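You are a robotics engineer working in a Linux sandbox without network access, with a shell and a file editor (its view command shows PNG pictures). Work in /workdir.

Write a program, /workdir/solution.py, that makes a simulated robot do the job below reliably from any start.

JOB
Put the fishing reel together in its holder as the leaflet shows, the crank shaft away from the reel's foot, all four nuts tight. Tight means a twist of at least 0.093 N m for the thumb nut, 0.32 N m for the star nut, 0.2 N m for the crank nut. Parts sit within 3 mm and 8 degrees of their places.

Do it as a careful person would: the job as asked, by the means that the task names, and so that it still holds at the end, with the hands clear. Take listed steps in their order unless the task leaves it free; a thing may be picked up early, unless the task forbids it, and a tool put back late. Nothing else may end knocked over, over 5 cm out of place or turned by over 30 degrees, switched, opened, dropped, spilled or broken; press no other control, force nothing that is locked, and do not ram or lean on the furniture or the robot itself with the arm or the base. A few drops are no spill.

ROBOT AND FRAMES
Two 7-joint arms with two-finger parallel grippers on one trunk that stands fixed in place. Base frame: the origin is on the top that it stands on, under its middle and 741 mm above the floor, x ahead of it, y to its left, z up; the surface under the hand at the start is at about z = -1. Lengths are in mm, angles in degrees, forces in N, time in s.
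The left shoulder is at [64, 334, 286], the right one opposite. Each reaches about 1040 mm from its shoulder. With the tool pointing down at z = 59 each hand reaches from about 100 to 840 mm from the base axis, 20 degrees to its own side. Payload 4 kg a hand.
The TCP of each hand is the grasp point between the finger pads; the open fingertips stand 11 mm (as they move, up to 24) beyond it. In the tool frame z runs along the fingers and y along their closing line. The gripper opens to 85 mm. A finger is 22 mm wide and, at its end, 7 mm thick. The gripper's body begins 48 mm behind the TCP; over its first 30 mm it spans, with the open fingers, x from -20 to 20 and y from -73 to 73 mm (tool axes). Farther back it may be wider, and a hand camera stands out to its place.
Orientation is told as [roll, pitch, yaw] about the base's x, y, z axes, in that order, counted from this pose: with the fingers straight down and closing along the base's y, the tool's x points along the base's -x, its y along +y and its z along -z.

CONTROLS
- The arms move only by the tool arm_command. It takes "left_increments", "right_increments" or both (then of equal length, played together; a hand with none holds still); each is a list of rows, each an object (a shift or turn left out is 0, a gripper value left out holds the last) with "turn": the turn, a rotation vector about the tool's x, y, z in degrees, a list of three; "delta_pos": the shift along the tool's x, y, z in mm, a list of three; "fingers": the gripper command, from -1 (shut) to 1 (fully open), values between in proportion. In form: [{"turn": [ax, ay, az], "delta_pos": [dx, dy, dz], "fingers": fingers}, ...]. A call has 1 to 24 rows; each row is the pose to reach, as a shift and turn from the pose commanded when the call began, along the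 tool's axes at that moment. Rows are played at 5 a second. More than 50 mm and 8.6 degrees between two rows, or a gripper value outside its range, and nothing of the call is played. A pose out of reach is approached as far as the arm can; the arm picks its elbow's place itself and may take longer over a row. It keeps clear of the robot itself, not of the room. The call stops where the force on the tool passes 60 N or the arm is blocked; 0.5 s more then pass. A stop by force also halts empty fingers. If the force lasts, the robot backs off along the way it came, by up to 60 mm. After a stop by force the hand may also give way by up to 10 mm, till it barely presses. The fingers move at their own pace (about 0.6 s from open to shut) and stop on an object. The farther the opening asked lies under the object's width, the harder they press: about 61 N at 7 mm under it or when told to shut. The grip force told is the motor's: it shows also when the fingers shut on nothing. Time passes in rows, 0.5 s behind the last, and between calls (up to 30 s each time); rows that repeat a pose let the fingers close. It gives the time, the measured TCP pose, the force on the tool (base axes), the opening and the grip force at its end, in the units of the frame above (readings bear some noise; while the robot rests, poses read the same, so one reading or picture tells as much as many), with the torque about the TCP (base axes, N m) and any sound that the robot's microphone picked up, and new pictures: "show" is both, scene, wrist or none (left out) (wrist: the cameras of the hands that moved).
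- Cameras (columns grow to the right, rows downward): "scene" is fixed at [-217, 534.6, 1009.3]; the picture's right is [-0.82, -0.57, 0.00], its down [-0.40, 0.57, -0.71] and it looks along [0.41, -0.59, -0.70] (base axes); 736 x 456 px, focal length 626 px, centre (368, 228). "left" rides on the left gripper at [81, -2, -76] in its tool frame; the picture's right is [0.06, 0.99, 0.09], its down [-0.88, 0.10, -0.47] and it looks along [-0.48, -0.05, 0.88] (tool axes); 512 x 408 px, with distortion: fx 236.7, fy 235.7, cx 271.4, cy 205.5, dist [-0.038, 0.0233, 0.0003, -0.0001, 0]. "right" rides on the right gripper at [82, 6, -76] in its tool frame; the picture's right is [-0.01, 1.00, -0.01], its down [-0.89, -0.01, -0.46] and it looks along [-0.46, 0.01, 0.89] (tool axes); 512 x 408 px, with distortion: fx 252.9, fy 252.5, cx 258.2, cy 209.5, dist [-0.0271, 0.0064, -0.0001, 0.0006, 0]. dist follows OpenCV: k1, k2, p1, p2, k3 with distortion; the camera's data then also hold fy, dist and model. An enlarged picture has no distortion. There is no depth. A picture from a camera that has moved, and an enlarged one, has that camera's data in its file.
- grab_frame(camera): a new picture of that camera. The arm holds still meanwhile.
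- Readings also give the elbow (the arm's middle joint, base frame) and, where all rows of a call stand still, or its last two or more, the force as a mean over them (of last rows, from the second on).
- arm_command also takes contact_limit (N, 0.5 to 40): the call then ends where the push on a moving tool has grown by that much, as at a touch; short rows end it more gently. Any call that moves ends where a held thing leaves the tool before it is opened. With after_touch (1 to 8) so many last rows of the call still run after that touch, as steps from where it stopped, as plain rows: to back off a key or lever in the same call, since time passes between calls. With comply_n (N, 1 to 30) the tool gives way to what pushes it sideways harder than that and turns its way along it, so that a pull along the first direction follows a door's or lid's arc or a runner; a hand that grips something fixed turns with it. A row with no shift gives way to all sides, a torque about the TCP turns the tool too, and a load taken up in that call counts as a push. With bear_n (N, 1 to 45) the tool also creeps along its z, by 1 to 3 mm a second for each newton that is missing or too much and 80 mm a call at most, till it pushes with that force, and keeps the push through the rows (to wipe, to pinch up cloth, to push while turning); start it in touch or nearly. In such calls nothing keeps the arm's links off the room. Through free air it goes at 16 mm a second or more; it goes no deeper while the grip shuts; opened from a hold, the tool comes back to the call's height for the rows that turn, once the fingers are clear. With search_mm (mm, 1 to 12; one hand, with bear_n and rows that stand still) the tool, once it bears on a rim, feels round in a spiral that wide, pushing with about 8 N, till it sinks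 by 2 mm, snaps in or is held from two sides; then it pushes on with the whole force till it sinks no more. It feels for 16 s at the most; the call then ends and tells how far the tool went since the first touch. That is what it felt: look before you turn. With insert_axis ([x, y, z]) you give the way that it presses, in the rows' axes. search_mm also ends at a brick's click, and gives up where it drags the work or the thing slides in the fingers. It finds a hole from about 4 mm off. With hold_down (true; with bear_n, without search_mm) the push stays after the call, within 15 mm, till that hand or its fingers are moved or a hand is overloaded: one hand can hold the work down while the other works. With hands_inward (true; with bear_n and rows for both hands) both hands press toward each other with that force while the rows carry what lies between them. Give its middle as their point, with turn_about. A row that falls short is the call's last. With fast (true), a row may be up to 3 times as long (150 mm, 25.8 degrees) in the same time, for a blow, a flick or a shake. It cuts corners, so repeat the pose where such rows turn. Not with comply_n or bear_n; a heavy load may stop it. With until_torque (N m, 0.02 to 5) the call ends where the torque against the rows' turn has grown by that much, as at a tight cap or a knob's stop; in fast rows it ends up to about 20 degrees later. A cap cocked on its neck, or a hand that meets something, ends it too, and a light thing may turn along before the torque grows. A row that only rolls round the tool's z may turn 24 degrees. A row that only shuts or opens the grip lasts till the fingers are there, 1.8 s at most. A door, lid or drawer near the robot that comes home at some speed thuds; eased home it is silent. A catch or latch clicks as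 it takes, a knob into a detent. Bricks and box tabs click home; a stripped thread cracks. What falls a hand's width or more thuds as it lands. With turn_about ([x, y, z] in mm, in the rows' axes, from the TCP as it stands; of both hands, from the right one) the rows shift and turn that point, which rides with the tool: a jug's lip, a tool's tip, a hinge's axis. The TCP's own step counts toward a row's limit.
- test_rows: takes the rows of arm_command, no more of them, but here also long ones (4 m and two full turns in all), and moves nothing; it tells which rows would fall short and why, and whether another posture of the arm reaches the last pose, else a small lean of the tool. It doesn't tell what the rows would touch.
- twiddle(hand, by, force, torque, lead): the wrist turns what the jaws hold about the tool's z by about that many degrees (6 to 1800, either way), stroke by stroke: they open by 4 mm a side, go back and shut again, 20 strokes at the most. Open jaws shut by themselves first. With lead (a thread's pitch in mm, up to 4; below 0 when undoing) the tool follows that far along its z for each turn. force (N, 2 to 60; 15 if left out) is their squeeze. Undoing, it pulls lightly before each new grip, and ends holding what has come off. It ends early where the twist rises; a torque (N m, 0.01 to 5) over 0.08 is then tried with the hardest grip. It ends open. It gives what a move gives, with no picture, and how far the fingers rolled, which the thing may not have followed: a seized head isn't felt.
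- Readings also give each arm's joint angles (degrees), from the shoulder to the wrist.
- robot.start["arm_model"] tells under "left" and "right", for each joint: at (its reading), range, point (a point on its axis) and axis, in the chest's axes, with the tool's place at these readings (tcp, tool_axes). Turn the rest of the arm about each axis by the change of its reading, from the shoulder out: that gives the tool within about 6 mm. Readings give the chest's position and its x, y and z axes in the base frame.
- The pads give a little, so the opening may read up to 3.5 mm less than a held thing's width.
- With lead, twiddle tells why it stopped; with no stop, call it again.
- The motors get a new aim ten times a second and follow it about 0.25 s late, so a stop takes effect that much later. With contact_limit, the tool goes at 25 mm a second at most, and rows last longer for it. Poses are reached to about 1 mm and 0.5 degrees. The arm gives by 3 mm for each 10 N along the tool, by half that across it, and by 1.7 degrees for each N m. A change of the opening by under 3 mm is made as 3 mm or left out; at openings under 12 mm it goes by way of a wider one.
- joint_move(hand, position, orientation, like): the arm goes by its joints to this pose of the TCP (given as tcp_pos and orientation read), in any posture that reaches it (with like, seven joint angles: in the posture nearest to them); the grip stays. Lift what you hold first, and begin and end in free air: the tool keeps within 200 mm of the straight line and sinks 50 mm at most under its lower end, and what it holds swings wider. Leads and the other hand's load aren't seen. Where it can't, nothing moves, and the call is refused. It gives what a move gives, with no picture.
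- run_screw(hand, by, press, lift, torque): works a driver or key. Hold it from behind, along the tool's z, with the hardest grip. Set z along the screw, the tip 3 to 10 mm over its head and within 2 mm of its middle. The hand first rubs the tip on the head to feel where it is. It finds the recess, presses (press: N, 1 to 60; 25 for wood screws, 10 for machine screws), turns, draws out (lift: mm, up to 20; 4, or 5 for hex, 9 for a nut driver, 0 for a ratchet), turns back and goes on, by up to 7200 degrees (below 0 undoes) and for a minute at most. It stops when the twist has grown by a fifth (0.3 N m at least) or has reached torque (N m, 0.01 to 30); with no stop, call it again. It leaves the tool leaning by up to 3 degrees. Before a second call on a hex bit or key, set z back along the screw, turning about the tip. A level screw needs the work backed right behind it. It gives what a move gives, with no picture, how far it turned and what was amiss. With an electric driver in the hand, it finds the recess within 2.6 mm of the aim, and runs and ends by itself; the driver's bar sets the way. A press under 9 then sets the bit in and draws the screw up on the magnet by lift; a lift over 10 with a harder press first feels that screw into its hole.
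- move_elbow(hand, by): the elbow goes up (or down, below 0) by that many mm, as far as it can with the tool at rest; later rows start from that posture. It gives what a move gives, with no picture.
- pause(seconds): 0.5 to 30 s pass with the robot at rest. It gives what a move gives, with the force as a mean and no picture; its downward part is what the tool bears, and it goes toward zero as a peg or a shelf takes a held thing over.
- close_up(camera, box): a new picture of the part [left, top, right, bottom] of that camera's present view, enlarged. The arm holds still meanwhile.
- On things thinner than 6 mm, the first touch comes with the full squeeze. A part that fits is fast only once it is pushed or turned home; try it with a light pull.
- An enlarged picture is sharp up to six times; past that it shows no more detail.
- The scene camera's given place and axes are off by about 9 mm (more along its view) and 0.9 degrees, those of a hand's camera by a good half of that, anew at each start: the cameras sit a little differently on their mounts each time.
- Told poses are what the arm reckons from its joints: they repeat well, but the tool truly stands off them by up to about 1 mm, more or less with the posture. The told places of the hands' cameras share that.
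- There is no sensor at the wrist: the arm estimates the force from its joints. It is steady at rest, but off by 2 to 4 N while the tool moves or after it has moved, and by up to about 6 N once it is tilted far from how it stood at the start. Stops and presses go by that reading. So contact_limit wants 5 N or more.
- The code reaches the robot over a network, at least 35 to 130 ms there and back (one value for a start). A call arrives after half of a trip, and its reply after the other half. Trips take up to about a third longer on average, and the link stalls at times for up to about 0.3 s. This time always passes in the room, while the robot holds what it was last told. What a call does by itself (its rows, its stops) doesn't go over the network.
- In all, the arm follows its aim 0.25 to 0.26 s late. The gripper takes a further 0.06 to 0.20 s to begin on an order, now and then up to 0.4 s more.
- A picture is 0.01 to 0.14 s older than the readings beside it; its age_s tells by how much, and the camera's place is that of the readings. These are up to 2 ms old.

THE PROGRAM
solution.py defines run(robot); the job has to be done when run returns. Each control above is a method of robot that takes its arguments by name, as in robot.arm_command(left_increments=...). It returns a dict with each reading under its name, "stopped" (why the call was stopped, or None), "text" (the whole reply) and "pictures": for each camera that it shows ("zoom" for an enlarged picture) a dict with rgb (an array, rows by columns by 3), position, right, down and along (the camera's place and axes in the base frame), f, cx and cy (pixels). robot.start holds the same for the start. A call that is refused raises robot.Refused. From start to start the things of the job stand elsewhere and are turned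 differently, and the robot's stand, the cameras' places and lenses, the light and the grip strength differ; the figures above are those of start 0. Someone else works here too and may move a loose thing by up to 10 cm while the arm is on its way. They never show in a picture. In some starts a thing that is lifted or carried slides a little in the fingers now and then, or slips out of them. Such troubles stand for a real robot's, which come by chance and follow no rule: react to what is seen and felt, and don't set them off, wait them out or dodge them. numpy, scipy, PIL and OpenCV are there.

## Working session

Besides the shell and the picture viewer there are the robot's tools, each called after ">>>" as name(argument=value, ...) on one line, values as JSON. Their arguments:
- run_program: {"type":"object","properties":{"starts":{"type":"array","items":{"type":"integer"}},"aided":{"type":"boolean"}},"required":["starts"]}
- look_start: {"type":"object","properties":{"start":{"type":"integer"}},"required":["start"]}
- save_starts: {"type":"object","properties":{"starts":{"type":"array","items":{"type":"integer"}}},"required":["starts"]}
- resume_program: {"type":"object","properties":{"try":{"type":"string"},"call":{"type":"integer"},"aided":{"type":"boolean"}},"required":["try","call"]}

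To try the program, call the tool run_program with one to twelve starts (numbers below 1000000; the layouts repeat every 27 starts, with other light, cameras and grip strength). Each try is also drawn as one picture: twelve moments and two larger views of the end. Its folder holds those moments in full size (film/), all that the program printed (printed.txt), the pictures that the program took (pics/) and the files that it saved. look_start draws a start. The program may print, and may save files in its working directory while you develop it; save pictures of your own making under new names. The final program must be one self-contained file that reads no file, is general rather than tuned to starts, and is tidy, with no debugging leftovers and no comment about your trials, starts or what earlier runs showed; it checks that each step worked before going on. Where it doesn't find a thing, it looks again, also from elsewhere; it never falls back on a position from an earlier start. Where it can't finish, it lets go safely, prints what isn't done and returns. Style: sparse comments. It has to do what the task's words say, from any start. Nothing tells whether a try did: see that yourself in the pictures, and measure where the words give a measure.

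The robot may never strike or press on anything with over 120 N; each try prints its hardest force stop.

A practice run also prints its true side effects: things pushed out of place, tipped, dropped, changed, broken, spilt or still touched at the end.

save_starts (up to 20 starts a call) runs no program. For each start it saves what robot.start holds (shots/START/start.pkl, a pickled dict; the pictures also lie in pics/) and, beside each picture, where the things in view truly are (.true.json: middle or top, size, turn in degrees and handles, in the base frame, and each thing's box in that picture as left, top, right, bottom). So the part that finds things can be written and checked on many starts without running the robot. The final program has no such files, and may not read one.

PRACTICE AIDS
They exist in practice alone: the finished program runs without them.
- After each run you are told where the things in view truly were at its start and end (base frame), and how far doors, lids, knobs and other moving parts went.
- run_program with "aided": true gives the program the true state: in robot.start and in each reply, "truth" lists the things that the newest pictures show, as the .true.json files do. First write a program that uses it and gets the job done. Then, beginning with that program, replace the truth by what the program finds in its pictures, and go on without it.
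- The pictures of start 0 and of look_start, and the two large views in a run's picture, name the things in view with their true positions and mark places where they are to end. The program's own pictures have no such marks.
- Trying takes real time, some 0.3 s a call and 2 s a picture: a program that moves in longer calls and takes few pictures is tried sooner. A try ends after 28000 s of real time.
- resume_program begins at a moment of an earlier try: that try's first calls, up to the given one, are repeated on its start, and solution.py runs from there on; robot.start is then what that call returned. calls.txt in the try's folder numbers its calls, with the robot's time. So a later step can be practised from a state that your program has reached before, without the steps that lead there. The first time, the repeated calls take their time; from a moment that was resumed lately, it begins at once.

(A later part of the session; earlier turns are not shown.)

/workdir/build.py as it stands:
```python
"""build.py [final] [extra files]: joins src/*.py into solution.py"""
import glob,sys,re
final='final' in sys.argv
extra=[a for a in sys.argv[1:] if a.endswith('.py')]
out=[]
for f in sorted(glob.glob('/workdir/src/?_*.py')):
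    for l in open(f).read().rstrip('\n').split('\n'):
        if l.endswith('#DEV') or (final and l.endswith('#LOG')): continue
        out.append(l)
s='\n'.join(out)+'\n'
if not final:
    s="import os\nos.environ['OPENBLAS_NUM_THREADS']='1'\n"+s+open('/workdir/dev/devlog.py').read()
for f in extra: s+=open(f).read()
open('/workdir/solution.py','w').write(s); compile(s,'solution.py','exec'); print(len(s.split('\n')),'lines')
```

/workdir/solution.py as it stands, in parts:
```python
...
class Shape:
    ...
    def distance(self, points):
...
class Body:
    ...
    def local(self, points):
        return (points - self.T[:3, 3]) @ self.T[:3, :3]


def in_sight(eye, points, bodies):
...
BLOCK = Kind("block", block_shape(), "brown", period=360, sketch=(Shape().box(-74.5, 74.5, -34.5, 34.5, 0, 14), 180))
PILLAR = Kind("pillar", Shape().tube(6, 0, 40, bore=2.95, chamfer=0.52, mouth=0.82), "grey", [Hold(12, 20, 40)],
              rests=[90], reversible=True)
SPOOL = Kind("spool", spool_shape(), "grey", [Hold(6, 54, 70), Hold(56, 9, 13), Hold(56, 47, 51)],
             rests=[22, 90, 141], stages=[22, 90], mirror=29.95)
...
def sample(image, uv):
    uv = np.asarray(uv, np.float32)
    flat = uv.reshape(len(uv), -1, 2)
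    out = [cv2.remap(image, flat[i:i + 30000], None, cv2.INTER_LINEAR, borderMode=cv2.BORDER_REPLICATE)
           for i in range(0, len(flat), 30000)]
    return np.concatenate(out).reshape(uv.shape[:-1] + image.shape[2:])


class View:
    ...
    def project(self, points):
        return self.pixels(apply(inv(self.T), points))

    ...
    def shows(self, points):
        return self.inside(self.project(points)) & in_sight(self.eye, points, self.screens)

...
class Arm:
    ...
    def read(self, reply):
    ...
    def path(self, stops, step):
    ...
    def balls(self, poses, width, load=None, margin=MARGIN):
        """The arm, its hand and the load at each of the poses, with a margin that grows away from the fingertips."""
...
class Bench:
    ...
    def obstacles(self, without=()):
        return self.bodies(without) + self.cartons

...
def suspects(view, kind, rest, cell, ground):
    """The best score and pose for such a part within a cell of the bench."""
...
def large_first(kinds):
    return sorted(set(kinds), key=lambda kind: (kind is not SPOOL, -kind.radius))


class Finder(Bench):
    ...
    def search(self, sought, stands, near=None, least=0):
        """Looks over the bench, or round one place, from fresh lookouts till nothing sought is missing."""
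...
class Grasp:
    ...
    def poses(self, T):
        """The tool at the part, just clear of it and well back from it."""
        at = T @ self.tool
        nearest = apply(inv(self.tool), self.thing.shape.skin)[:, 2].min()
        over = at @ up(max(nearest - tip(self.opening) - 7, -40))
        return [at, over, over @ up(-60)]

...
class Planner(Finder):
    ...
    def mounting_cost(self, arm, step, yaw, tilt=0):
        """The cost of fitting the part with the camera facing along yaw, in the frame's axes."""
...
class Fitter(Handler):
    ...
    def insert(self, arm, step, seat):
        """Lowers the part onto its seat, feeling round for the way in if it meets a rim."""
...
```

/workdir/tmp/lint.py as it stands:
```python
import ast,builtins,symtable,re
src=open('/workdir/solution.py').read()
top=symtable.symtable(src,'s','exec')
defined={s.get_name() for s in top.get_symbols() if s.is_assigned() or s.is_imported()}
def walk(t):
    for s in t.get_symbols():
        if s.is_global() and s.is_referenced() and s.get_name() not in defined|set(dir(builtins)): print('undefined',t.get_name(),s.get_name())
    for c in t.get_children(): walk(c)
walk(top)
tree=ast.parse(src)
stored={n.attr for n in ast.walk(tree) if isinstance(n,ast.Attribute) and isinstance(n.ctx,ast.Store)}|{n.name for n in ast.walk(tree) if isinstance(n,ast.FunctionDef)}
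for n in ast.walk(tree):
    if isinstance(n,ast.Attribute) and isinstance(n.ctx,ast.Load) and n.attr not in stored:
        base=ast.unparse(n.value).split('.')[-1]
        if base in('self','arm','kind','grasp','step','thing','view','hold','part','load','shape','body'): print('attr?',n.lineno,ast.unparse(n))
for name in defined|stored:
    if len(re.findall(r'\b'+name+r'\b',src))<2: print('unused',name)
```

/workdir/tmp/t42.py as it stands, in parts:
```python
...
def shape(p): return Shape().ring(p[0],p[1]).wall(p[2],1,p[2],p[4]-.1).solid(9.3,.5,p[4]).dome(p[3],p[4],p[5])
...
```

```bash
cd /workdir; ls runs | tail -12; ls runs/055_start239 | head -20; ls runs/055_start239/pics | tail -5; ls runs/055_start239/film; python3 build.py final; cd tmp; python3 lint.py | grep -v "undefined top"; cd ..; awk '{ if (length($0)>120) c++ } END {print c+0}' solution.py; grep -n "#" solution.py | head -80
```

```text
054_start236
054_start237
055_start238
055_start239
055_start240
055_start241
055_start242
055_start243
055_start244
055_start245
055_start246
055_start247
calls.txt
film
film.png
log.txt
pics
printed.txt
snaps
solution.py
state_1000.pkl
state_1126.pkl
state_1169.pkl
state_273.pkl
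state_345.pkl
state_381.pkl
state_454.pkl
state_498.pkl
state_546.pkl
state_604.pkl
state_654.pkl
state_696.pkl
967_zoom.png
968_zoom.json
968_zoom.png
972_zoom.json
972_zoom.png
00_0s.png
01_64s.png
02_113s.png
03_187s.png
04_296s.png
05_464s.png
06_644s.png
07_839s.png
08_1048s.png
09_1292s.png
10_1588s.png
11_1909s.png
2254 lines
unused force
12
21:# ---------------------------------------------------------------- geometry
106:# ---------------------------------------------------------------- shapes
299:# ---------------------------------------------------------------- the reel
300:# The frame's axes: x along its two rods, y toward its foot, z up from the holder's top.
488:# ---------------------------------------------------------------- pictures
678:# ---------------------------------------------------------------- the arms
923:# ---------------------------------------------------------------- moving about the bench
1069:# ---------------------------------------------------------------- finding things
1507:# ---------------------------------------------------------------- choosing a grasp
1814:# ---------------------------------------------------------------- taking and putting down
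1989:# ---------------------------------------------------------------- putting the reel together
2011:    Step(CRANK, SHAFT, 124, 106, yaw=2),  # its nut drags it clockwise a little
```

```bash
cd /workdir; awk '{ if (length($0)>120) print NR": "length($0)": "$0 }' solution.py; grep -n "force" solution.py | head -40; head -20 solution.py
```

```text
987: 122:             balls = np.vstack([arm.balls(poses[:2], arm.width, arm.load), arm.balls(poses[1:] or poses, width, arm.load)])
1258: 126:         for out, rise, yaw in ((0, 80, 130), (0, 0, 130), (0, 0, 45), (0, 0, -45), (0, 0, -130), (55, 0, -80), (-55, 0, -80)):
1311: 127:         obstacles, bodies = self.obstacles(), [body for body in self.bodies(self.loose + self.reel) if body is not self.holder]
1312: 121:         for arm, azimuth, radius, yaw in product(self.arms, range(-140, 141, 20), (220, 360, 500), range(-100, 101, 50)):
1416: 121:             found = [suspects(wide if kind.radius > 25 else tile, kind, rest, cell, self.ground) for cell, tile in cells]
1462: 121:             seen, seen_above = (view.shows(p) & in_sight(view.eye, p, [self.leaflet]) for p in (points, points + 65 * Z))
1477: 123:         self.search([(kind, 0) for kind in large_first(self.wanted)] + [(SPOOL, 22), (PILLAR, 90), (BLOCK, 0)], 6, least=3)
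1679: 127:                 stages = [(sign * angle, 4 * rank) for rank, angle in enumerate(kind.stages) for sign in {1, -1 if rank else 1}
1701: 123:         spots = spots[(norm(spots, axis=1) > 170) & (abs(self.leaflet.local(spots)[:, :2] + (0, 350)) < (520, 180)).all(1)]
1702: 124:         room = np.min([body.shape.distance(body.local(spots + 8 * Z)) for body in self.obstacles(without)], axis=0) - radius
1704: 122:         cost = norm(spots - centre, axis=1) / 100 + np.interp(reach, (100, 160, 175), (0, 1, 15)) + 6 * np.exp(-room / 25)
2126: 123:         _, arm, yaw = min(((self.mounting_cost(arm, step, yaw), arm, yaw) for arm in self.arms for yaw in yaws), key=first)
753:        self.force = np.array(reply[self.name + "_wrist_force"])
"""Puts the fishing reel together in its holder, in the order of the leaflet.

Parts are found and measured by fitting their edges to the hand cameras' pictures.
Lengths are in mm, angles in degrees; poses are 4 x 4 matrices in the base frame.
"""
from contextlib import suppress
from copy import copy
from functools import cached_property, lru_cache
from itertools import islice, product
from operator import attrgetter, itemgetter

import cv2
import numpy as np
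from numpy.linalg import inv, norm
from scipy import ndimage
from scipy.optimize import least_squares
from scipy.spatial import ConvexHull
from scipy.spatial.transform import Rotation
```

View /workdir/runs/055_start239/film.png

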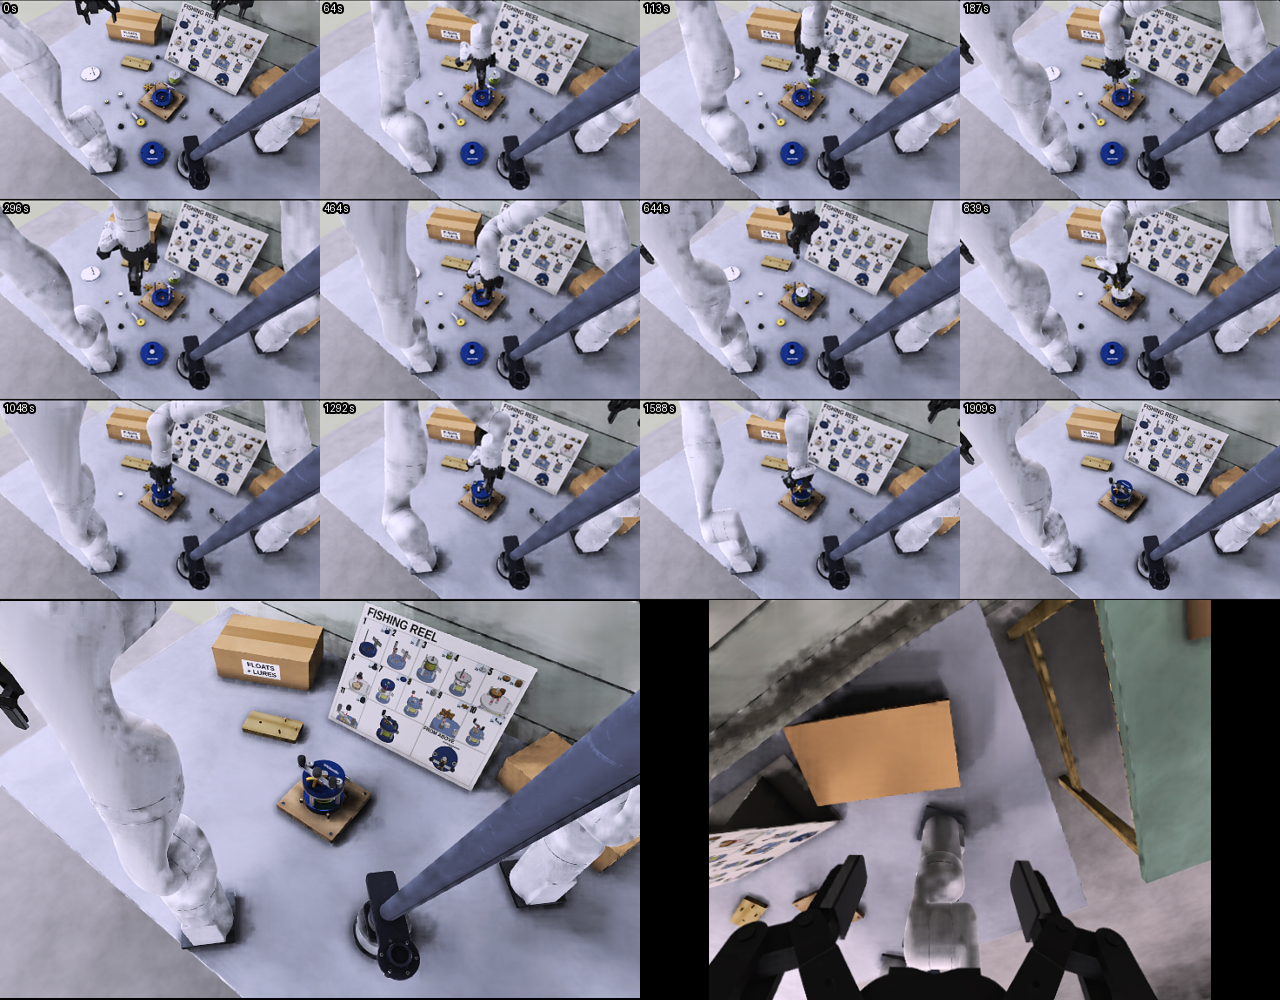

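```bash
cd /workdir; grep -n "\.force" src/*.py dev/devlog.py | head; for r in 980,992 1252,1264 1305,1322 1408,1422 1456,1480 1672,1708 2120,2130; do echo "--- $r"; sed -n ${r}p solution.py; done
```

```text
src/e_arm.py:79:        self.force = np.array(reply[self.name + "_wrist_force"])
src/g_finding.py:243:            log('  touch', arm.name, error, arm.width, arm.force)  #LOG
src/j_assembly.py:92:            log('  down', proud, 'sag', arm.sag, six(inv(self.frame @ seat) @ arm.T @ arm.load.T), arm.force)  #LOG
src/j_assembly.py:105:        log('   started', before - room(arm), arm.twist, arm.force, (inv(self.frame) @ arm.T @ arm.load.T)[:3, 3])  #LOG
src/j_assembly.py:126:            log('   stroke', turned, arrived, arm.twist, arm.width, arm.force, arm.joints[2])  #LOG
src/j_assembly.py:144:            log('   turn', turn, felt[-1], np.mean(idle), arm.force, arm.width)  #LOG
--- 980,992
        hang = max(c[2] - (balls[:, 2] - balls[:, 3]).min() for c, balls in zip((a, b), ends))
        low = self.table + self.cruise + hang
        level = max(a[2], b[2], low)

        def way(stops, floor=level):
            stops[:, 2] = stops[:, 2].clip(floor, max(level, 420))
            poses = arm.path([a, *stops, b], 30 if arm.load else 42) or [goal]
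            balls = np.vstack([arm.balls(poses[:2], arm.width, arm.load), arm.balls(poses[1:] or poses, width, arm.load)])
            lack = (wanted - gaps(balls, bodies, 25)) / np.maximum(wanted, 3)
            strain = max(map(arm.strain, poses)) - max(1.03, arm.strain(arm.aim))
            return norm(lack.clip(0)) + (0.5 + strain) * (strain > 0), poses, stops

        best = (np.inf,)
--- 1252,1264

    def calibrate(self, arm):
        """Measures the frame and how the camera sits on the hand, from pictures all round and a touch."""
        centre, views = self.frame[:3, 3], []
        middle = arm.coordinates(tool(centre + 140 * Z, 0))
        turn = 1 if arm.coordinates(arm.aim)[6] > 0 else -1
        for out, rise, yaw in ((0, 80, 130), (0, 0, 130), (0, 0, 45), (0, 0, -45), (0, 0, -130), (55, 0, -80), (-55, 0, -80)):
            c = np.r_[middle[0], min(middle[1], 640) + out, middle[2] + rise, 0, 0, 0, turn * yaw]
            c[2] += max(0, 230 - c[1])
            self.send(arm, arm.placed(c), OPEN)
            views.append(arm.look(centre + 30 * Z, 95))
            self.overview(arm)
            self.cruise = 0
--- 1305,1322
            for each in self.arms:
                each.correction = inv(each.mount) @ up(-error) @ each.mount @ each.correction
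        arm.rise(30)

    def lookouts(self, cells, height=LOOKOUT):
        """Poses high over the bench, each with the cells that its camera would show well."""
        obstacles, bodies = self.obstacles(), [body for body in self.bodies(self.loose + self.reel) if body is not self.holder]
        for arm, azimuth, radius, yaw in product(self.arms, range(-140, 141, 20), (220, 360, 500), range(-100, 101, 50)):
            T = arm.placed([azimuth, radius, self.table + height, 0, 0, 0, yaw])
            if arm.side * azimuth >= -80 and gaps(arm.balls([T], OPEN), obstacles).min() > 40:
                eye, uv = arm.camera(T)[:3, 3], arm.pixels(T, cells)
                shown = ((uv > 22) & (uv < np.array(arm.lens["rgb"].shape[1::-1]) - 22)).all(1)
                shown &= unit(eye - cells)[:, 2] > 0.72
                shown[shown] = in_sight(eye, cells[shown] + 10 * Z, bodies + [Body(finger_shape(OPEN), T)])
                yield arm, T, shown

    def ground(self, points, kind=None):
        """The height at which a part of this kind would rest at each point."""
--- 1408,1422
        tiles = {i: arm.enlarge(*middles[i], 80) for i in set(nearest)}
        cells = [(cell, tiles[i]) for cell, i in zip(cells, nearest) if busy(tiles[i], cell)]
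        for kind, rest in sought:
            if self.missing(kind) <= 0:
                continue
            screens = self.bodies([t for t in self.loose if t.score < SURE]) + self.other(arm).links() + self.decoys
            for view in [wide, *tiles.values()]:
                view.screens[1:] = screens
            found = [suspects(wide if kind.radius > 25 else tile, kind, rest, cell, self.ground) for cell, tile in cells]
            tried = []
            for _, T in sorted((f for f in found if f[0] > 0.2), key=lambda f: -f[0]):
                doubtful = [t for t in self.loose if t.score < SURE]
                taken = any(overlap(t, Thing(kind, T)) for t in self.loose + tried if t not in doubtful)
                if not taken and self.missing(kind) > 0 and len(tried) < 2 + 2 * self.wanted.count(kind):
                    tried.append(Thing(kind, T))
--- 1456,1480
        grid = np.mgrid[-850:850:8, -300:200:8, 4:5]
        points = apply(self.leaflet.T, grid.reshape(3, -1).T)
        votes = np.zeros(len(points))
        for view in self.overviews:
            mask = cv2.morphologyEx(view.colours["brown"].view(np.uint8), cv2.MORPH_CLOSE, np.ones((7, 7)))
            mask = ndimage.binary_fill_holes(mask).view(np.uint8)
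            seen, seen_above = (view.shows(p) & in_sight(view.eye, p, [self.leaflet]) for p in (points, points + 65 * Z))
            brown, brown_above = (sample(mask, view.project(p)) > 0 for p in (points, points + 65 * Z))
            votes += seen * ((brown & (brown_above | ~seen_above)) - 0.55)
        filled = (votes > 0) & (self.ground(points) < self.table + 5)
        labels, count = ndimage.label(ndimage.binary_opening(filled.reshape(grid.shape[1:3]), np.ones((3, 3))))
        feet = [points[labels.ravel() == i + 1] for i in range(count)]
        self.cartons = [Body(Shape().prism(foot[ConvexHull(foot[:, :2]).vertices, :2], -20, 305), up(self.table))
                        for foot in feet if len(foot) > 70 and self.leaflet.local(foot)[:, 1].max() > -50]

    def survey(self):
        self.find_frame()
        self.find_leaflet()
        for arm in self.arms:
            self.calibrate(arm)
        self.measure_leaflet()
        self.search([(kind, 0) for kind in large_first(self.wanted)] + [(SPOOL, 22), (PILLAR, 90), (BLOCK, 0)], 6, least=3)
        for thing in self.loose:
            thing.certain = thing.score > SURE and slant(thing.T) < 5
        self.find_cartons()
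--- 1672,1708
        kind, grasps, tipped = thing.kind, [], slant(thing.T)
        for hold in kind.holds:
            level = bearing(thing.T[2]) + np.array([0, 180])
            spins = level if 4 < tipped < 176 and len(hold.spins) > 6 else hold.spins
            for spin, lean in product(spins, LEANS):
                upward = (thing.T @ rz(spin))[2, :3]
                now = bearing([upward[2], -upward[0]])
                stages = [(sign * angle, 4 * rank) for rank, angle in enumerate(kind.stages) for sign in {1, -1 if rank else 1}
                          if angle < tipped - 15 or not rank]
                for later, cost in stages + [(now, 12 + 8 * self.moves)] * int(tipped > 40):
                    tilt = wrap(lean - now)
                    if abs(upward[1]) < 0.4 and abs(wrap(later + tilt)) < 67:
                        cost += abs(wrap(later + tilt)) / 20 + 2 * (hold is not kind.holds[0])
                        grasps += [Grasp(arm, thing, hold, spin, cost, None, tilt, later, aside)
                                   for arm, aside in product(self.arms, asides)]
        return grasps

    def by_ends(self, thing):
        kind, spin = thing.kind, bearing(thing.T[2])
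        if abs(slant(thing.T) - 90) > 5 or kind is SPOOL:
            return []
        hold = Hold(kind.height, 1.6, kind.height - 1.6, spin_step=180)
        return [EndGrasp(arm, thing, hold, spin + 90 + later, 14 + 8 * self.moves, None, tilt, later, aside)
                for arm, tilt, later, aside in product(self.arms, LEANS, (90, -90), range(-3, 4))]

    def open_spots(self, radius, without=()):
        """Bare places on the bench near the reel, with a cost for each, the handiest first."""
        centre = self.frame[:3, 3] * FLAT + self.table * Z
        spots = centre + lattice(480, 20)
        spots = spots[(norm(spots, axis=1) > 170) & (abs(self.leaflet.local(spots)[:, :2] + (0, 350)) < (520, 180)).all(1)]
        room = np.min([body.shape.distance(body.local(spots + 8 * Z)) for body in self.obstacles(without)], axis=0) - radius
        reach = np.min([abs(norm((spots - arm.shoulder)[:, :2], axis=1) - 500) for arm in self.able], axis=0)
        cost = norm(spots - centre, axis=1) / 100 + np.interp(reach, (100, 160, 175), (0, 1, 15)) + 6 * np.exp(-room / 25)
        patches = spots[:, None] + lattice(radius + 15, (radius + 15) / 4)
        bare = np.zeros(len(spots), bool)
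        for view in self.overviews:
            uv = view.project(patches)
--- 2120,2130
            ripples.append(abs(arm.width - before) > 0.15)
        return False

    def return_to(self, step, part):
        """Brings a hand down round a part that sits on its rod or shaft, and gives that arm."""
        yaws = bearing(part.T[:, 0]) + np.array(step.kind.holds[0].spins)
        _, arm, yaw = min(((self.mounting_cost(arm, step, yaw), arm, yaw) for arm in self.arms for yaw in yaws), key=first)
        self.send(arm, self.working_pose(step, yaw, self.reel_top + 25), step.opening)
        self.measure_reel(arm)
        arm.line(self.working_pose(step, yaw, self.reel_top + 18), rest=True)
        if arm.feel(self.working_pose(step, yaw, step.seat + 1.5), 3):
```

```bash
cd /workdir; cat tmp/ed.py; cat > /tmp/e1.py <<'EOF'
import glob
def sub(a,b):
    hits=[f for f in glob.glob('/workdir/src/?_*.py') if a in open(f).read()]
    assert len(hits)==1,(a,hits)
    s=open(hits[0]).read(); assert s.count(a)==1
    open(hits[0],'w').write(s.replace(a,b))
sub('''        self.force = np.array(reply[self.name + "_wrist_force"])\n''','''        self.force = np.array(reply[self.name + "_wrist_force"])  #LOG\n''')
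sub('''balls = np.vstack([arm.balls(poses[:2], arm.width, arm.load), arm.balls(poses[1:] or poses, width, arm.load)])''',
'''balls = np.vstack([arm.balls(poses[:2], arm.width, arm.load),
                               arm.balls(poses[1:] or poses, width, arm.load)])''')
sub('''        for out, rise, yaw in ((0, 80, 130), (0, 0, 130), (0, 0, 45), (0, 0, -45), (0, 0, -130), (55, 0, -80), (-55, 0, -80)):
''','''        stations = (0, 80, 130), (0, 0, 130), (0, 0, 45), (0, 0, -45), (0, 0, -130), (55, 0, -80), (-55, 0, -80)
        for out, rise, yaw in stations:
''')
sub('''        obstacles, bodies = self.obstacles(), [body for body in self.bodies(self.loose + self.reel) if body is not self.holder]
        for arm, azimuth, radius, yaw in product(self.arms, range(-140, 141, 20), (220, 360, 500), range(-100, 101, 50)):
''','''        obstacles = self.obstacles()
        bodies = [body for body in self.bodies(self.loose + self.reel) if body is not self.holder]
        stations = product(self.arms, range(-140, 141, 20), (220, 360, 500), range(-100, 101, 50))
        for arm, azimuth, radius, yaw in stations:
''')
sub('''            found = [suspects(wide if kind.radius > 25 else tile, kind, rest, cell, self.ground) for cell, tile in cells]
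''','''            found = [suspects(wide if kind.radius > 25 else tile, kind, rest, cell, self.ground)
                     for cell, tile in cells]
''')
sub('''            seen, seen_above = (view.shows(p) & in_sight(view.eye, p, [self.leaflet]) for p in (points, points + 65 * Z))
            brown, brown_above = (sample(mask, view.project(p)) > 0 for p in (points, points + 65 * Z))
''','''            seen, seen_above = (view.shows(p) & in_sight(view.eye, p, [self.leaflet]) for p in levels)
            brown, brown_above = (sample(mask, view.project(p)) > 0 for p in levels)
''')
sub('''        votes = np.zeros(len(points))
        for view in self.overviews:
            mask = cv2.morph''','''        levels, votes = (points, points + 65 * Z), np.zeros(len(points))
        for view in self.overviews:
            mask = cv2.morph''')
sub('''        self.search([(kind, 0) for kind in large_first(self.wanted)] + [(SPOOL, 22), (PILLAR, 90), (BLOCK, 0)], 6, least=3)
''','''        upright = [(kind, 0) for kind in large_first(self.wanted)]
        self.search(upright + [(SPOOL, 22), (PILLAR, 90), (BLOCK, 0)], 6, least=3)
''')
sub('''                stages = [(sign * angle, 4 * rank) for rank, angle in enumerate(kind.stages) for sign in {1, -1 if rank else 1}
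                          if angle < tipped - 15 or not rank]
''','''                stages = [(sign * angle, 4 * rank) for rank, angle in enumerate(kind.stages)
                          for sign in {1, -1 if rank else 1} if angle < tipped - 15 or not rank]
''')
sub('''        spots = spots[(norm(spots, axis=1) > 170) & (abs(self.leaflet.local(spots)[:, :2] + (0, 350)) < (520, 180)).all(1)]
        room = np.min([body.shape.distance(body.local(spots + 8 * Z)) for body in self.obstacles(without)], axis=0) - radius
''','''        on_bench = (abs(self.leaflet.local(spots)[:, :2] + (0, 350)) < (520, 180)).all(1)
        spots, bodies = spots[on_bench & (norm(spots, axis=1) > 170)], self.obstacles(without)
        room = np.min([body.shape.distance(body.local(spots + 8 * Z)) for body in bodies], axis=0) - radius
''')
sub('''        _, arm, yaw = min(((self.mounting_cost(arm, step, yaw), arm, yaw) for arm in self.arms for yaw in yaws), key=first)
''','''        options = [(self.mounting_cost(arm, step, yaw), arm, yaw) for arm in self.arms for yaw in yaws]
        _, arm, yaw = min(options, key=first)
''')
EOF
python3 /tmp/e1.py && python3 build.py final; cd tmp; python3 lint.py | grep -v "undefined top"; cd ..; awk '{ if (length($0)>120) c++ } END {print c+0}' solution.py; grep -n "log(\|snap\|open(\|print(" solution.py; python3 -m pyflakes solution.py 2>&1 | head
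```

```text
def _p(fn): return fn if '.' in fn else '/workdir/src/%s.py'%fn
def sub(fn,a,b):
    fn=_p(fn); s=open(fn).read(); assert s.count(a)==1,(fn,a,s.count(a)); open(fn,'w').write(s.replace(a,b))
def between(fn,a,b,new):
    fn=_p(fn); s=open(fn).read(); i=s.index(a); j=s.index(b,i) if b else len(s); open(fn,'w').write(s[:i]+new+s[j:])
2261 lines
1
1948:            print("Trying anew: %s." % trouble)
1986:            print("Letting go: %s." % trouble)
2185:            print("While checking the %s: %s." % (step.kind.name, trouble))
2205:            print("The %s did not come tight." % kind.name)
2220:                print("Trying anew: %s." % trouble)
2238:                print("Trying anew: %s." % trouble)
2247:                print("Not folded up: %s." % trouble)
2258:        print("Stopped: %s. Not fitted: %s." % (trouble, ", ".join(step.kind.name for step in todo)))
python3.13: No module named pyflakes
```

```bash
cd /workdir; sed -n 1815,2262p solution.py
```

```text
        for thing in things:
            thing.certain = False
        raise Trouble("the %s cannot be gripped where it is" % step.kind.name)


# ---------------------------------------------------------------- taking and putting down

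class Handler(Planner):
    def approach(self, grasp):
        """Goes over the part and looks at it and its neighbours; None if it is not quite where it was."""
        arm, thing = grasp.arm, grasp.thing
        self.send(arm, grasp.poses(thing.T)[2], max(grasp.opening, 45))
        seen, view = self.examine(arm, thing.kind, thing.T, 14, [thing])
        moved = norm(change(grasp.poses(thing.T)[0], grasp.poses(seen.T)[0]))
        if seen.score < LIKELY and self.hidden(thing, view.eye):
            return view
        if seen.score < LIKELY:
            self.loose.remove(thing)
            self.find(thing.kind, thing.middle)
            return None
        if slant(inv(thing.T) @ seen.T) > 15:
            self.failed.append((arm, grasp.poses(thing.T)[0]))
            thing.T, thing.certain = seen.T, False
            return None
        thing.T, thing.score = seen.T, max(seen.score, thing.score)
        others = [t for t in self.loose if t is not thing]
        for other, gap in zip(others, gaps(arm.balls(grasp.poses(thing.T)[:1], grasp.opening), others)):
            if gap < 12:
                again, _ = self.examine(arm, other.kind, other.T, 8, [other])
                other.T = again.T if again.score > SURE else other.T
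        self.margin -= 0.01
        return view if moved < 12 and self.rate(grasp) < grasp.cost + 2 else None

    def pinpoint(self, thing, views):
        """The part's pose from close views and from what it rests on."""
        kind = thing.kind
        lean = 0.3 if kind.rests_at(slant(thing.T)) else 4
        T = refine(views, [kind.shape], thing.T, (2, 2, 1.5, lean, lean, 4), (3, 1.5, 0.7), kind.middle)
        gap = self.gap(kind, T)
        T = lowered(views, T, 0.7 * gap * (abs(gap) < 4))
        return refine(views, [kind.shape], T, (2, 2, 0.02, lean, lean, 4), (1.5, 0.7, 0.5), kind.middle)

    def pick(self, grasp, first_view):
        arm, thing, kind = grasp.arm, grasp.thing, grasp.thing.kind
        if not arm.line(grasp.poses(thing.T)[1], width=grasp.opening, rest=True, contact_limit=12):
            raise Trouble("the hand did not get to the " + kind.name)
        view = self.look(arm, thing.middle, kind.extent + 5, [thing])
        T = self.pinpoint(thing, [first_view, view])
        if likeness(view, kind.shape, T) > FAINT:
            thing.T = T
        elif not self.hidden(thing, view.eye):
            raise Trouble("the %s has moved" % kind.name)
        at, over, _ = grasp.poses(thing.T)
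        arm.line(over @ up(3), 4, rest=True)
        if arm.feel(at, 3):
            if (inv(at) @ arm.T)[2, 3] < -2.5:
                raise Trouble("the fingers met something beside the " + kind.name)
            arm.rise(1)
        arm.grip(0)
        arm.grip(0)
        if not -4 < arm.width - grasp.hold.width < 3.5:
            raise Trouble("the fingers missed the " + kind.name)
        self.loose.remove(thing)
        arm.load, arm.load_seen, arm.grasp = Thing(kind, inv(arm.T) @ thing.T), None, grasp
        self.measure_load(arm)

    def measure_load(self, arm):
        """Follows the part in the fingers by how its picture has changed since it was taken."""
        kind, pinched = arm.load.kind, arm.grasp.hold.middle
        if not arm.holds():
            raise Trouble("the %s slipped out" % kind.name)
        view = self.look(arm, apply(arm.T, arm.load.middle), kind.extent + 7)

        def moved(H, x):
            return nudge(H @ pinched, np.array(x)) @ inv(pinched)

        def fitted(H, spread, reaches):
            H = moved(H, fit([(view, kind.shape)], lambda x: [view.tool @ moved(H, x)], spread, reaches)[0])
            return Thing(kind, H, likeness(view, kind.shape, view.tool @ H))

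        free, last = (1.5, 0.4, 2, 0.7, 2, 2), arm.load_seen
        if not last:
            arm.load = fitted(arm.load.T, (0.4, 1, 0.1, 1, 0.5, 3), (2, 1, 0.5))
            arm.load_seen = fitted(arm.load.T, free, (1, 0.5, 0.5))
            return
        seen, usual = fitted(last.T, free, (1, 0.5)), arm.load.score
        if seen.score < 0.8 * usual:
            slides = [(x, 0, z, 0, turn, 0) for x, z, turn in product((-3, 0, 3), (-3, 0, 3, 7), (-10, 0, 10))]
            slides += [(0, 0, 0, 0, 0, spin) for spin in range(-20, 21, 4) if kind.period]
            tries = [fitted(moved(last.T, slide), (2, 0.4, 3, 1, 6, 4), (3, 2, 1, 0.5)) for slide in slides]
            seen = max([seen] + [t for t in tries if t.score > seen.score + 0.1], key=scoring)
        if seen.score > 0.6 * usual and norm(change(last.T @ pinched, seen.T @ pinched) * [2, 2, 2, 1, 1, 1]) > 1.2:
            arm.load.T, arm.load_seen = seen.T @ inv(last.T) @ arm.load.T, seen

    def withdraw(self, arm):
        """Lifts the hand, and what it holds, straight up out of the reel."""
        local = apply(inv(self.frame), arm.balls([arm.aim], arm.width, arm.load)[:, :3])
        depth = self.reel_top + 10 - local[norm(local[:, :2], axis=1) < 62, 2].min(initial=np.inf)
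        if depth > 2 and not arm.rise(depth):
            raise Trouble("the hand is caught in the reel")

    def release(self, arm, opening):
        arm.load = None
        arm.grip(opening)

    def set_down(self, arm):
        grasp, kind = arm.grasp, arm.load.kind
        place = self.resting_place(grasp, arm.load.T)
        self.failed.append((arm, place @ inv(arm.load.T)))
        self.send(arm, up(25) @ place @ inv(arm.load.T))
        self.failed.pop()
        self.measure_load(arm)
        T = place @ inv(arm.load.T)
        if not arm.feel(up(5) @ T, 4):
            arm.feel(up(-8) @ T, 1)
        thing = Thing(kind, pose((arm.T @ arm.load.T - place)[:3, 3] * FLAT) @ place, SURE + 0.01)
        self.release(arm, grasp.hold.width + 20)
        arm.rise(45)
        if grasp.later or kind is SPOOL:
            self.find(kind, thing.middle)
        else:
            thing.certain = True
            self.loose.append(thing)

    def take(self, grasp):
        """Picks the part up; False if that has to be planned anew."""
        arm, thing = grasp.arm, grasp.thing
        try:
            view = self.approach(grasp)
            if not view:
                return False
            self.pick(grasp, view)
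        except Trouble as trouble:
            print("Trying anew: %s." % trouble)
            at, _, back = grasp.poses(thing.T)
            self.failed.append((arm, at))
            if norm(change(arm.T, at)[:3]) < 100:
                self.release(arm, grasp.opening)
                arm.line(back, rest=True)
            self.review(thing.middle)
            return False
        if not arm.rise(22):
            raise Trouble("the %s did not come up" % thing.kind.name)
        self.measure_load(arm)
        return True

    def fetch(self, step):
        """Takes a part for this step in a grasp that serves for fitting it."""
        self.moves, self.cruise = 0, 10 + max(kind.height for kind in self.wanted)
        for _ in range(10):
            if not self.find(step.kind):
                raise Trouble("no %s was found" % step.kind.name)
            grasp = self.plan(step)
            if self.take(grasp):
                if grasp.seat is not None:
                    return grasp.arm
                self.set_down(grasp.arm)
                self.moves += 1
        raise Trouble("the %s could not be picked up" % step.kind.name)

    def recover(self, arm):
        """Puts down what the hand still holds, or looks for what it has lost."""
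        if not arm.load:
            return
        kind = arm.load.kind
        try:
            arm.grip(0)
            if arm.holds():
                self.withdraw(arm)
                return self.set_down(arm)
        except Trouble as trouble:
            print("Letting go: %s." % trouble)
            if arm.holds():
                arm.feel(up(self.table - arm.aim[2, 3]) @ arm.aim, 4)
        last = apply(arm.T, arm.load.middle)
        self.release(arm, arm.grasp.hold.width + 8)
        self.withdraw(arm)
        self.find(kind, last)


# ---------------------------------------------------------------- putting the reel together

class Step:
    """A part goes on at height entry and comes to rest at seat. A nut is then screwed
    down by six turns of its pitch, and tightened to twist (N m)."""

    def __init__(self, kind, at, entry, seat, yaw=0, pitch=0, twist=0):
        self.kind, self.at, self.entry, self.seat, self.yaw = kind, at, entry, seat, yaw
        self.pitch, self.twist = pitch, twist
        self.home, self.width = seat - 6 * pitch, kind.holds[0].width
        self.opening = 56 if kind is STAR_NUT else self.width + 9


STEPS = [
    Step(PILLAR, ROD_A, 96, 20), Step(PILLAR, ROD_B, 96, 20), Step(PILLAR, PIN, 34, 20),
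    Step(SPOOL, (0, 0), 18, 7.8),
    Step(PLATE, (0, 0), 96, 60.4),
    Step(SMALL_GEAR, (0, 0), 78, 66, yaw=15), Step(LARGE_GEAR, SHAFT, 124, 66, yaw=90),
    Step(COLLAR, SHAFT, 124, 74.8),
    Step(COVER, (0, 0), 96, 65.7),
    Step(THUMB_NUT, ROD_A, 96, 88, pitch=0.8, twist=0.35), Step(THUMB_NUT, ROD_B, 96, 88, pitch=0.8, twist=0.35),
    Step(STAR_NUT, SHAFT, 124, 101.5, pitch=1.25, twist=0.8),
    Step(CRANK, SHAFT, 124, 106, yaw=2),  # its nut drags it clockwise a little
    Step(CRANK_NUT, SHAFT, 124, 121.5, pitch=1.25, twist=0.5),
]
OFFSETS = [0 * Z, 0 * Z, *1.1 * heading(np.array([0, 180, 90, 270])), *2 * heading(np.arange(0, 360, 60))]


def room(arm):
    """How far the wrist can still turn clockwise."""
    return arm.coordinates(arm.aim)[6] + STROKE


class Fitter(Handler):
    reel_missed = 0

    def measure_reel(self, arm):
        """Follows the reel, which has some play in its holder."""
        view = self.look(arm, apply(self.frame, 0.5 * self.reel_top * Z), 72, self.reel)
        view.screens += [Body(arm.load.shape, view.tool @ arm.load.T)] if arm.load else []
        parts = [part for part in self.reel if part.kind in (FRAME, PLATE, COVER)]
        pairs = [(view.behind([Body(p.shape, self.frame @ p.T) for p in self.reel if p is not part]), part.shape)
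                 for part in parts]
        results = []
        for yaw in (0, 4, -4, 8, -8):
            results.append(fit(pairs, lambda x: [nudge(self.frame, x) @ part.T for part in parts],
                               (1, 1, 0.3, 0.05, 0.05, 2), (2.5, 1.2, 0.7), (0, 0, 0, 0, 0, yaw)))
            if results[-1][1] > 0.6:
                break
        x, quality = max(results, key=lambda result: result[1])
        self.reel_missed = self.reel_missed + 1 if quality < 0.2 else 0
        if quality > 0.3:
            self.frame = nudge(self.frame, x)

    def axis(self, step):
        """Where the step's rod or shaft stands, in the frame's axes."""
        plates = [part.T for part in self.reel if part.kind is PLATE and (step.at == SHAFT or step.kind is SMALL_GEAR)]
        return apply(plates[0] if plates else np.eye(4), (*step.at, 0)) * FLAT

    def insert(self, arm, step, seat):
        """Lowers the part onto its seat, feeling round for the way in if it meets a rim."""
        def held(height, offset=0 * Z):
            return pose(offset) @ self.frame @ up(height + arm.sag) @ seat @ inv(arm.load.T)

        def over_seat():
            self.measure_load(arm)
            return (inv(self.frame) @ arm.T @ arm.load.T)[2, 3] - step.seat - arm.sag

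        self.send(arm, held(self.reel_top + 14))
        for attempt, offset in enumerate(OFFSETS):
            for height in (step.entry + 8, step.entry + 3):
                self.measure_load(arm)
                self.measure_reel(arm)
                if not arm.line(held(height, offset), 6, rest=True):
                    raise Trouble("the %s did not get over its place" % step.kind.name)
            legs = [(step.entry - 5, 1), (step.seat + 4, 3)] if step.entry > step.seat + 12 else []
            for height, pace in legs + [(step.seat - 6, 1)]:
                if arm.feel(held(height, offset), pace):
                    break
            proud = over_seat()
            for _ in range(2):
                if step.kind in (PLATE, COVER) and 1.1 < proud < step.entry - step.seat - 6:
                    arm.work_in()
                    proud = over_seat()
            if -4.5 < proud < min(3.5, 0.65 * (step.entry - step.seat) + 0.15 * attempt):
                arm.sag += 0.4 * np.clip(proud, -2, 2)
                return
            arm.line(held(step.entry + 8, offset), 5, rest=True)
        raise Trouble("the %s did not go on" % step.kind.name)

    def start_thread(self, arm):
        """Turns the nut about its own axis, with a light push, so that its thread takes."""
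        pivot, before = pose(apply(arm.aim, arm.load.middle)), room(arm)
        arm.play([up(-min(angle / 40, 1.5)) @ pivot @ rz(-angle) @ inv(pivot) @ arm.aim
                  for angle in np.arange(8, before, 8)], until_torque=0.4)
        return before - room(arm)

    def regrip(self, arm, step, width):
        """Opens, turns the wrist back and takes the nut again. Gives the twist that is read without a load."""
        self.release(arm, step.opening)
        idle = arm.twist
        arm.roll(-60 * ((2 * STROKE + 10 - room(arm)) // 60))
        place = self.working_pose(step, 0, step.home + arm.sag)[:3, 3]
        place += self.frame[:3, :3] @ (self.axis(step) - (*step.at, 0))
        arm.line(tool(place, bearing(-arm.aim[:, 0])), 4, rest=True)
        idle = (idle + arm.twist) / 2
        arm.grip(width)
        return idle

    def run_down(self, arm, step, turned):
        while turned < 1980:
            self.regrip(arm, step, step.width - 3)
            before = room(arm)
            arrived = arm.roll(min(before, 2000 - turned), until_torque=0.3)
            turned += max(before - room(arm), 20)
            if not arrived and arm.twist > 0.25:
                return

    def tighten(self, arm, step):
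        """Turns the nut on in small steps with the hardest grip. True once the twist is reached, or the nut
        stands so fast that the pads ride over its knurl, which works the jaws open and shut."""
        idle, felt, ripples = [self.regrip(arm, step, 0)], [], []
        while len(felt) < 100 and arm.width > step.width - 3.5:
            lack = step.twist - np.mean(felt[-3:] or 0)
            if lack < 0 and len(felt) >= 3 or sum(ripples[-14:]) > 4:
                return True
            if room(arm) < 5:
                idle.append(self.regrip(arm, step, 0))
            turn, before = np.clip(20 * min(lack, step.twist - np.mean(felt[-1:] or 0)) / step.twist, 2, 14), arm.width
            arm.play(2 * [arm.aim @ rz(turn)])
            felt.append(arm.twist - np.mean(idle))
            ripples.append(abs(arm.width - before) > 0.15)
        return False

    def return_to(self, step, part):
        """Brings a hand down round a part that sits on its rod or shaft, and gives that arm."""
        yaws = bearing(part.T[:, 0]) + np.array(step.kind.holds[0].spins)
        options = [(self.mounting_cost(arm, step, yaw), arm, yaw) for arm in self.arms for yaw in yaws]
        _, arm, yaw = min(options, key=first)
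        self.send(arm, self.working_pose(step, yaw, self.reel_top + 25), step.opening)
        self.measure_reel(arm)
        arm.line(self.working_pose(step, yaw, self.reel_top + 18), rest=True)
        if arm.feel(self.working_pose(step, yaw, step.seat + 1.5), 3):
            arm.rise(30)
            raise Trouble("the fingers did not get round the " + step.kind.name)
        return arm

    def inspect(self, arm, step, seat):
        """Lets go of the part and gives it as it is seen in its place, in the frame's axes, or else None."""
        kind = step.kind
        self.release(arm, step.opening)
        arm.rise(max(self.reel_top, step.seat + kind.height) + 16 + tip(arm.width) - (inv(self.frame) @ arm.aim)[2, 3])
        arm.grip(60)
        for turn in (0, 70, 70):
            if turn:
                c = arm.coordinates(arm.aim)
                self.travel(arm, arm.placed([*c[:6], wrap(c[6] + turn, 240)]))
            self.measure_reel(arm)
            view = self.look(arm, apply(self.frame @ up(step.home) @ seat, kind.middle), kind.extent + 9)
            for T in (up(height) @ seat for height in np.arange(step.home, step.seat + 2, 2.5)):
                seen = locate([view], kind, self.frame @ T, 1.5)
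                part = Thing(kind, inv(self.frame) @ seen.T, likeness(view, kind.shape, seen.T))
                twisted = kind.period == 360 and abs(bearing(part.T[:, 0])) > 6
                if part.score > LIKELY and norm(change(T, part.T)[:3]) < 2.5 and not twisted:
                    return part
        return None

    def secure(self, arm, step, seat):
        """Screws a nut down, or sets the crank straight. Gives the part as it is then seen,
        and whether it was felt to sit."""
        part, felt = None, arm.holds()
        try:
            if felt and step.twist:
                self.run_down(arm, step, self.start_thread(arm))
                felt = self.tighten(arm, step)
            part = self.inspect(arm, step, seat)
            for _ in range(3):
                askew = wrap(bearing(part.T[:, 0]) - step.yaw, 180) if part and step.kind is CRANK else 0
                if abs(askew) > 2.5:
                    arm = self.return_to(step, part)
                    arm.grip(0)
                    arm.line(arm.aim @ rz(askew), rest=True)
                elif part and step.twist and not felt:
                    arm = self.return_to(step, part)
                    self.run_down(arm, step, 0)
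                    felt = self.tighten(arm, step)
                else:
                    break
                part = self.inspect(arm, step, seat)
        except Trouble as trouble:
            print("While checking the %s: %s." % (step.kind.name, trouble))
        return part, felt

    def mount(self, step):
        arm, kind = self.fetch(step), step.kind
        seat = pose(self.axis(step)) @ arm.grasp.seat
        try:
            self.insert(arm, step, seat)
        except Trouble:
            arm.grip(0)
            if arm.holds() or norm((arm.T @ arm.load.T - self.frame @ seat)[:2, 3]) > 8:
                raise
        part, felt = self.secure(arm, step, seat)
        self.reel.append(part or Thing(kind, up(step.home) @ seat))
        if not part:
            self.find(kind, self.frame[:3, 3])
            if not felt or self.missing(kind) <= 0:
                self.reel.pop()
                raise Trouble("the %s is not in its place" % kind.name)
        elif step.twist and not felt:
            print("The %s did not come tight." % kind.name)
        self.wanted.remove(kind)

    def make_room(self):
        coming = [Thing(step.kind, pose((*step.at, step.home))) for step in STEPS if step.kind is not CRANK]
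        for _ in range(6):
            grasp = self.freeing(coming)
            if not grasp:
                return
            try:
                if not grasp.thing.certain:
                    self.study(grasp.thing)
                elif self.take(grasp):
                    self.set_down(grasp.arm)
            except Trouble as trouble:
                print("Trying anew: %s." % trouble)
                self.recover(grasp.arm)

    def assemble(self, todo):
        attempts = 0
        while todo:
            try:
                self.mount(todo[0])
                del todo[0]
                attempts = 0
            except Trouble as trouble:
                for arm in self.arms:
                    self.recover(arm)
                if self.reel_missed > 5:
                    raise Trouble("the reel frame is no longer seen in its place") from trouble
                attempts += 1
                if attempts == 8:
                    raise
                print("Trying anew: %s." % trouble)

    def stand_back(self):
        for arm in sorted(self.arms, key=lambda arm: arm.T[2, 3]):
            try:
                self.recover(arm)
                self.withdraw(arm)
                self.park(arm, self.other(arm).aim)
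            except (Trouble, self.robot.Refused) as trouble:
                print("Not folded up: %s." % trouble)


def run(robot):
    todo = list(STEPS)
    fitter = Fitter(robot, [BLOCK] + [step.kind for step in STEPS])
    try:
        fitter.survey()
        fitter.make_room()
        fitter.assemble(todo)
    except (Trouble, robot.Refused) as trouble:
        print("Stopped: %s. Not fitted: %s." % (trouble, ", ".join(step.kind.name for step in todo)))
    if fitter.reel:
        fitter.stand_back()
```

```bash
cd /workdir; python3 - <<'EOF'
import sys; sys.path.insert(0,'tmp')
from ed import sub
sub('h_grasps','''        cost = norm(spots - centre, axis=1) / 100 + np.interp(reach, (100, 160, 175), (0, 1, 15)) + 6 * np.exp(-room / 25)
''','''        cost = (norm(spots - centre, axis=1) / 100 + np.interp(reach, (100, 160, 175), (0, 1, 15))
                + 6 * np.exp(-room / 25))
''')
EOF
python3 build.py final; cd tmp; python3 lint.py | grep -v "undefined top"; cd ..; awk '{ if (length($0)>120) c++ } END {print c+0}' solution.py; python3 -c "import solution; print('ok')"; rm -rf __pycache__; cp -r src old/src_056; cp solution.py old/final_056.py
```

```text
2262 lines
0
ok
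```

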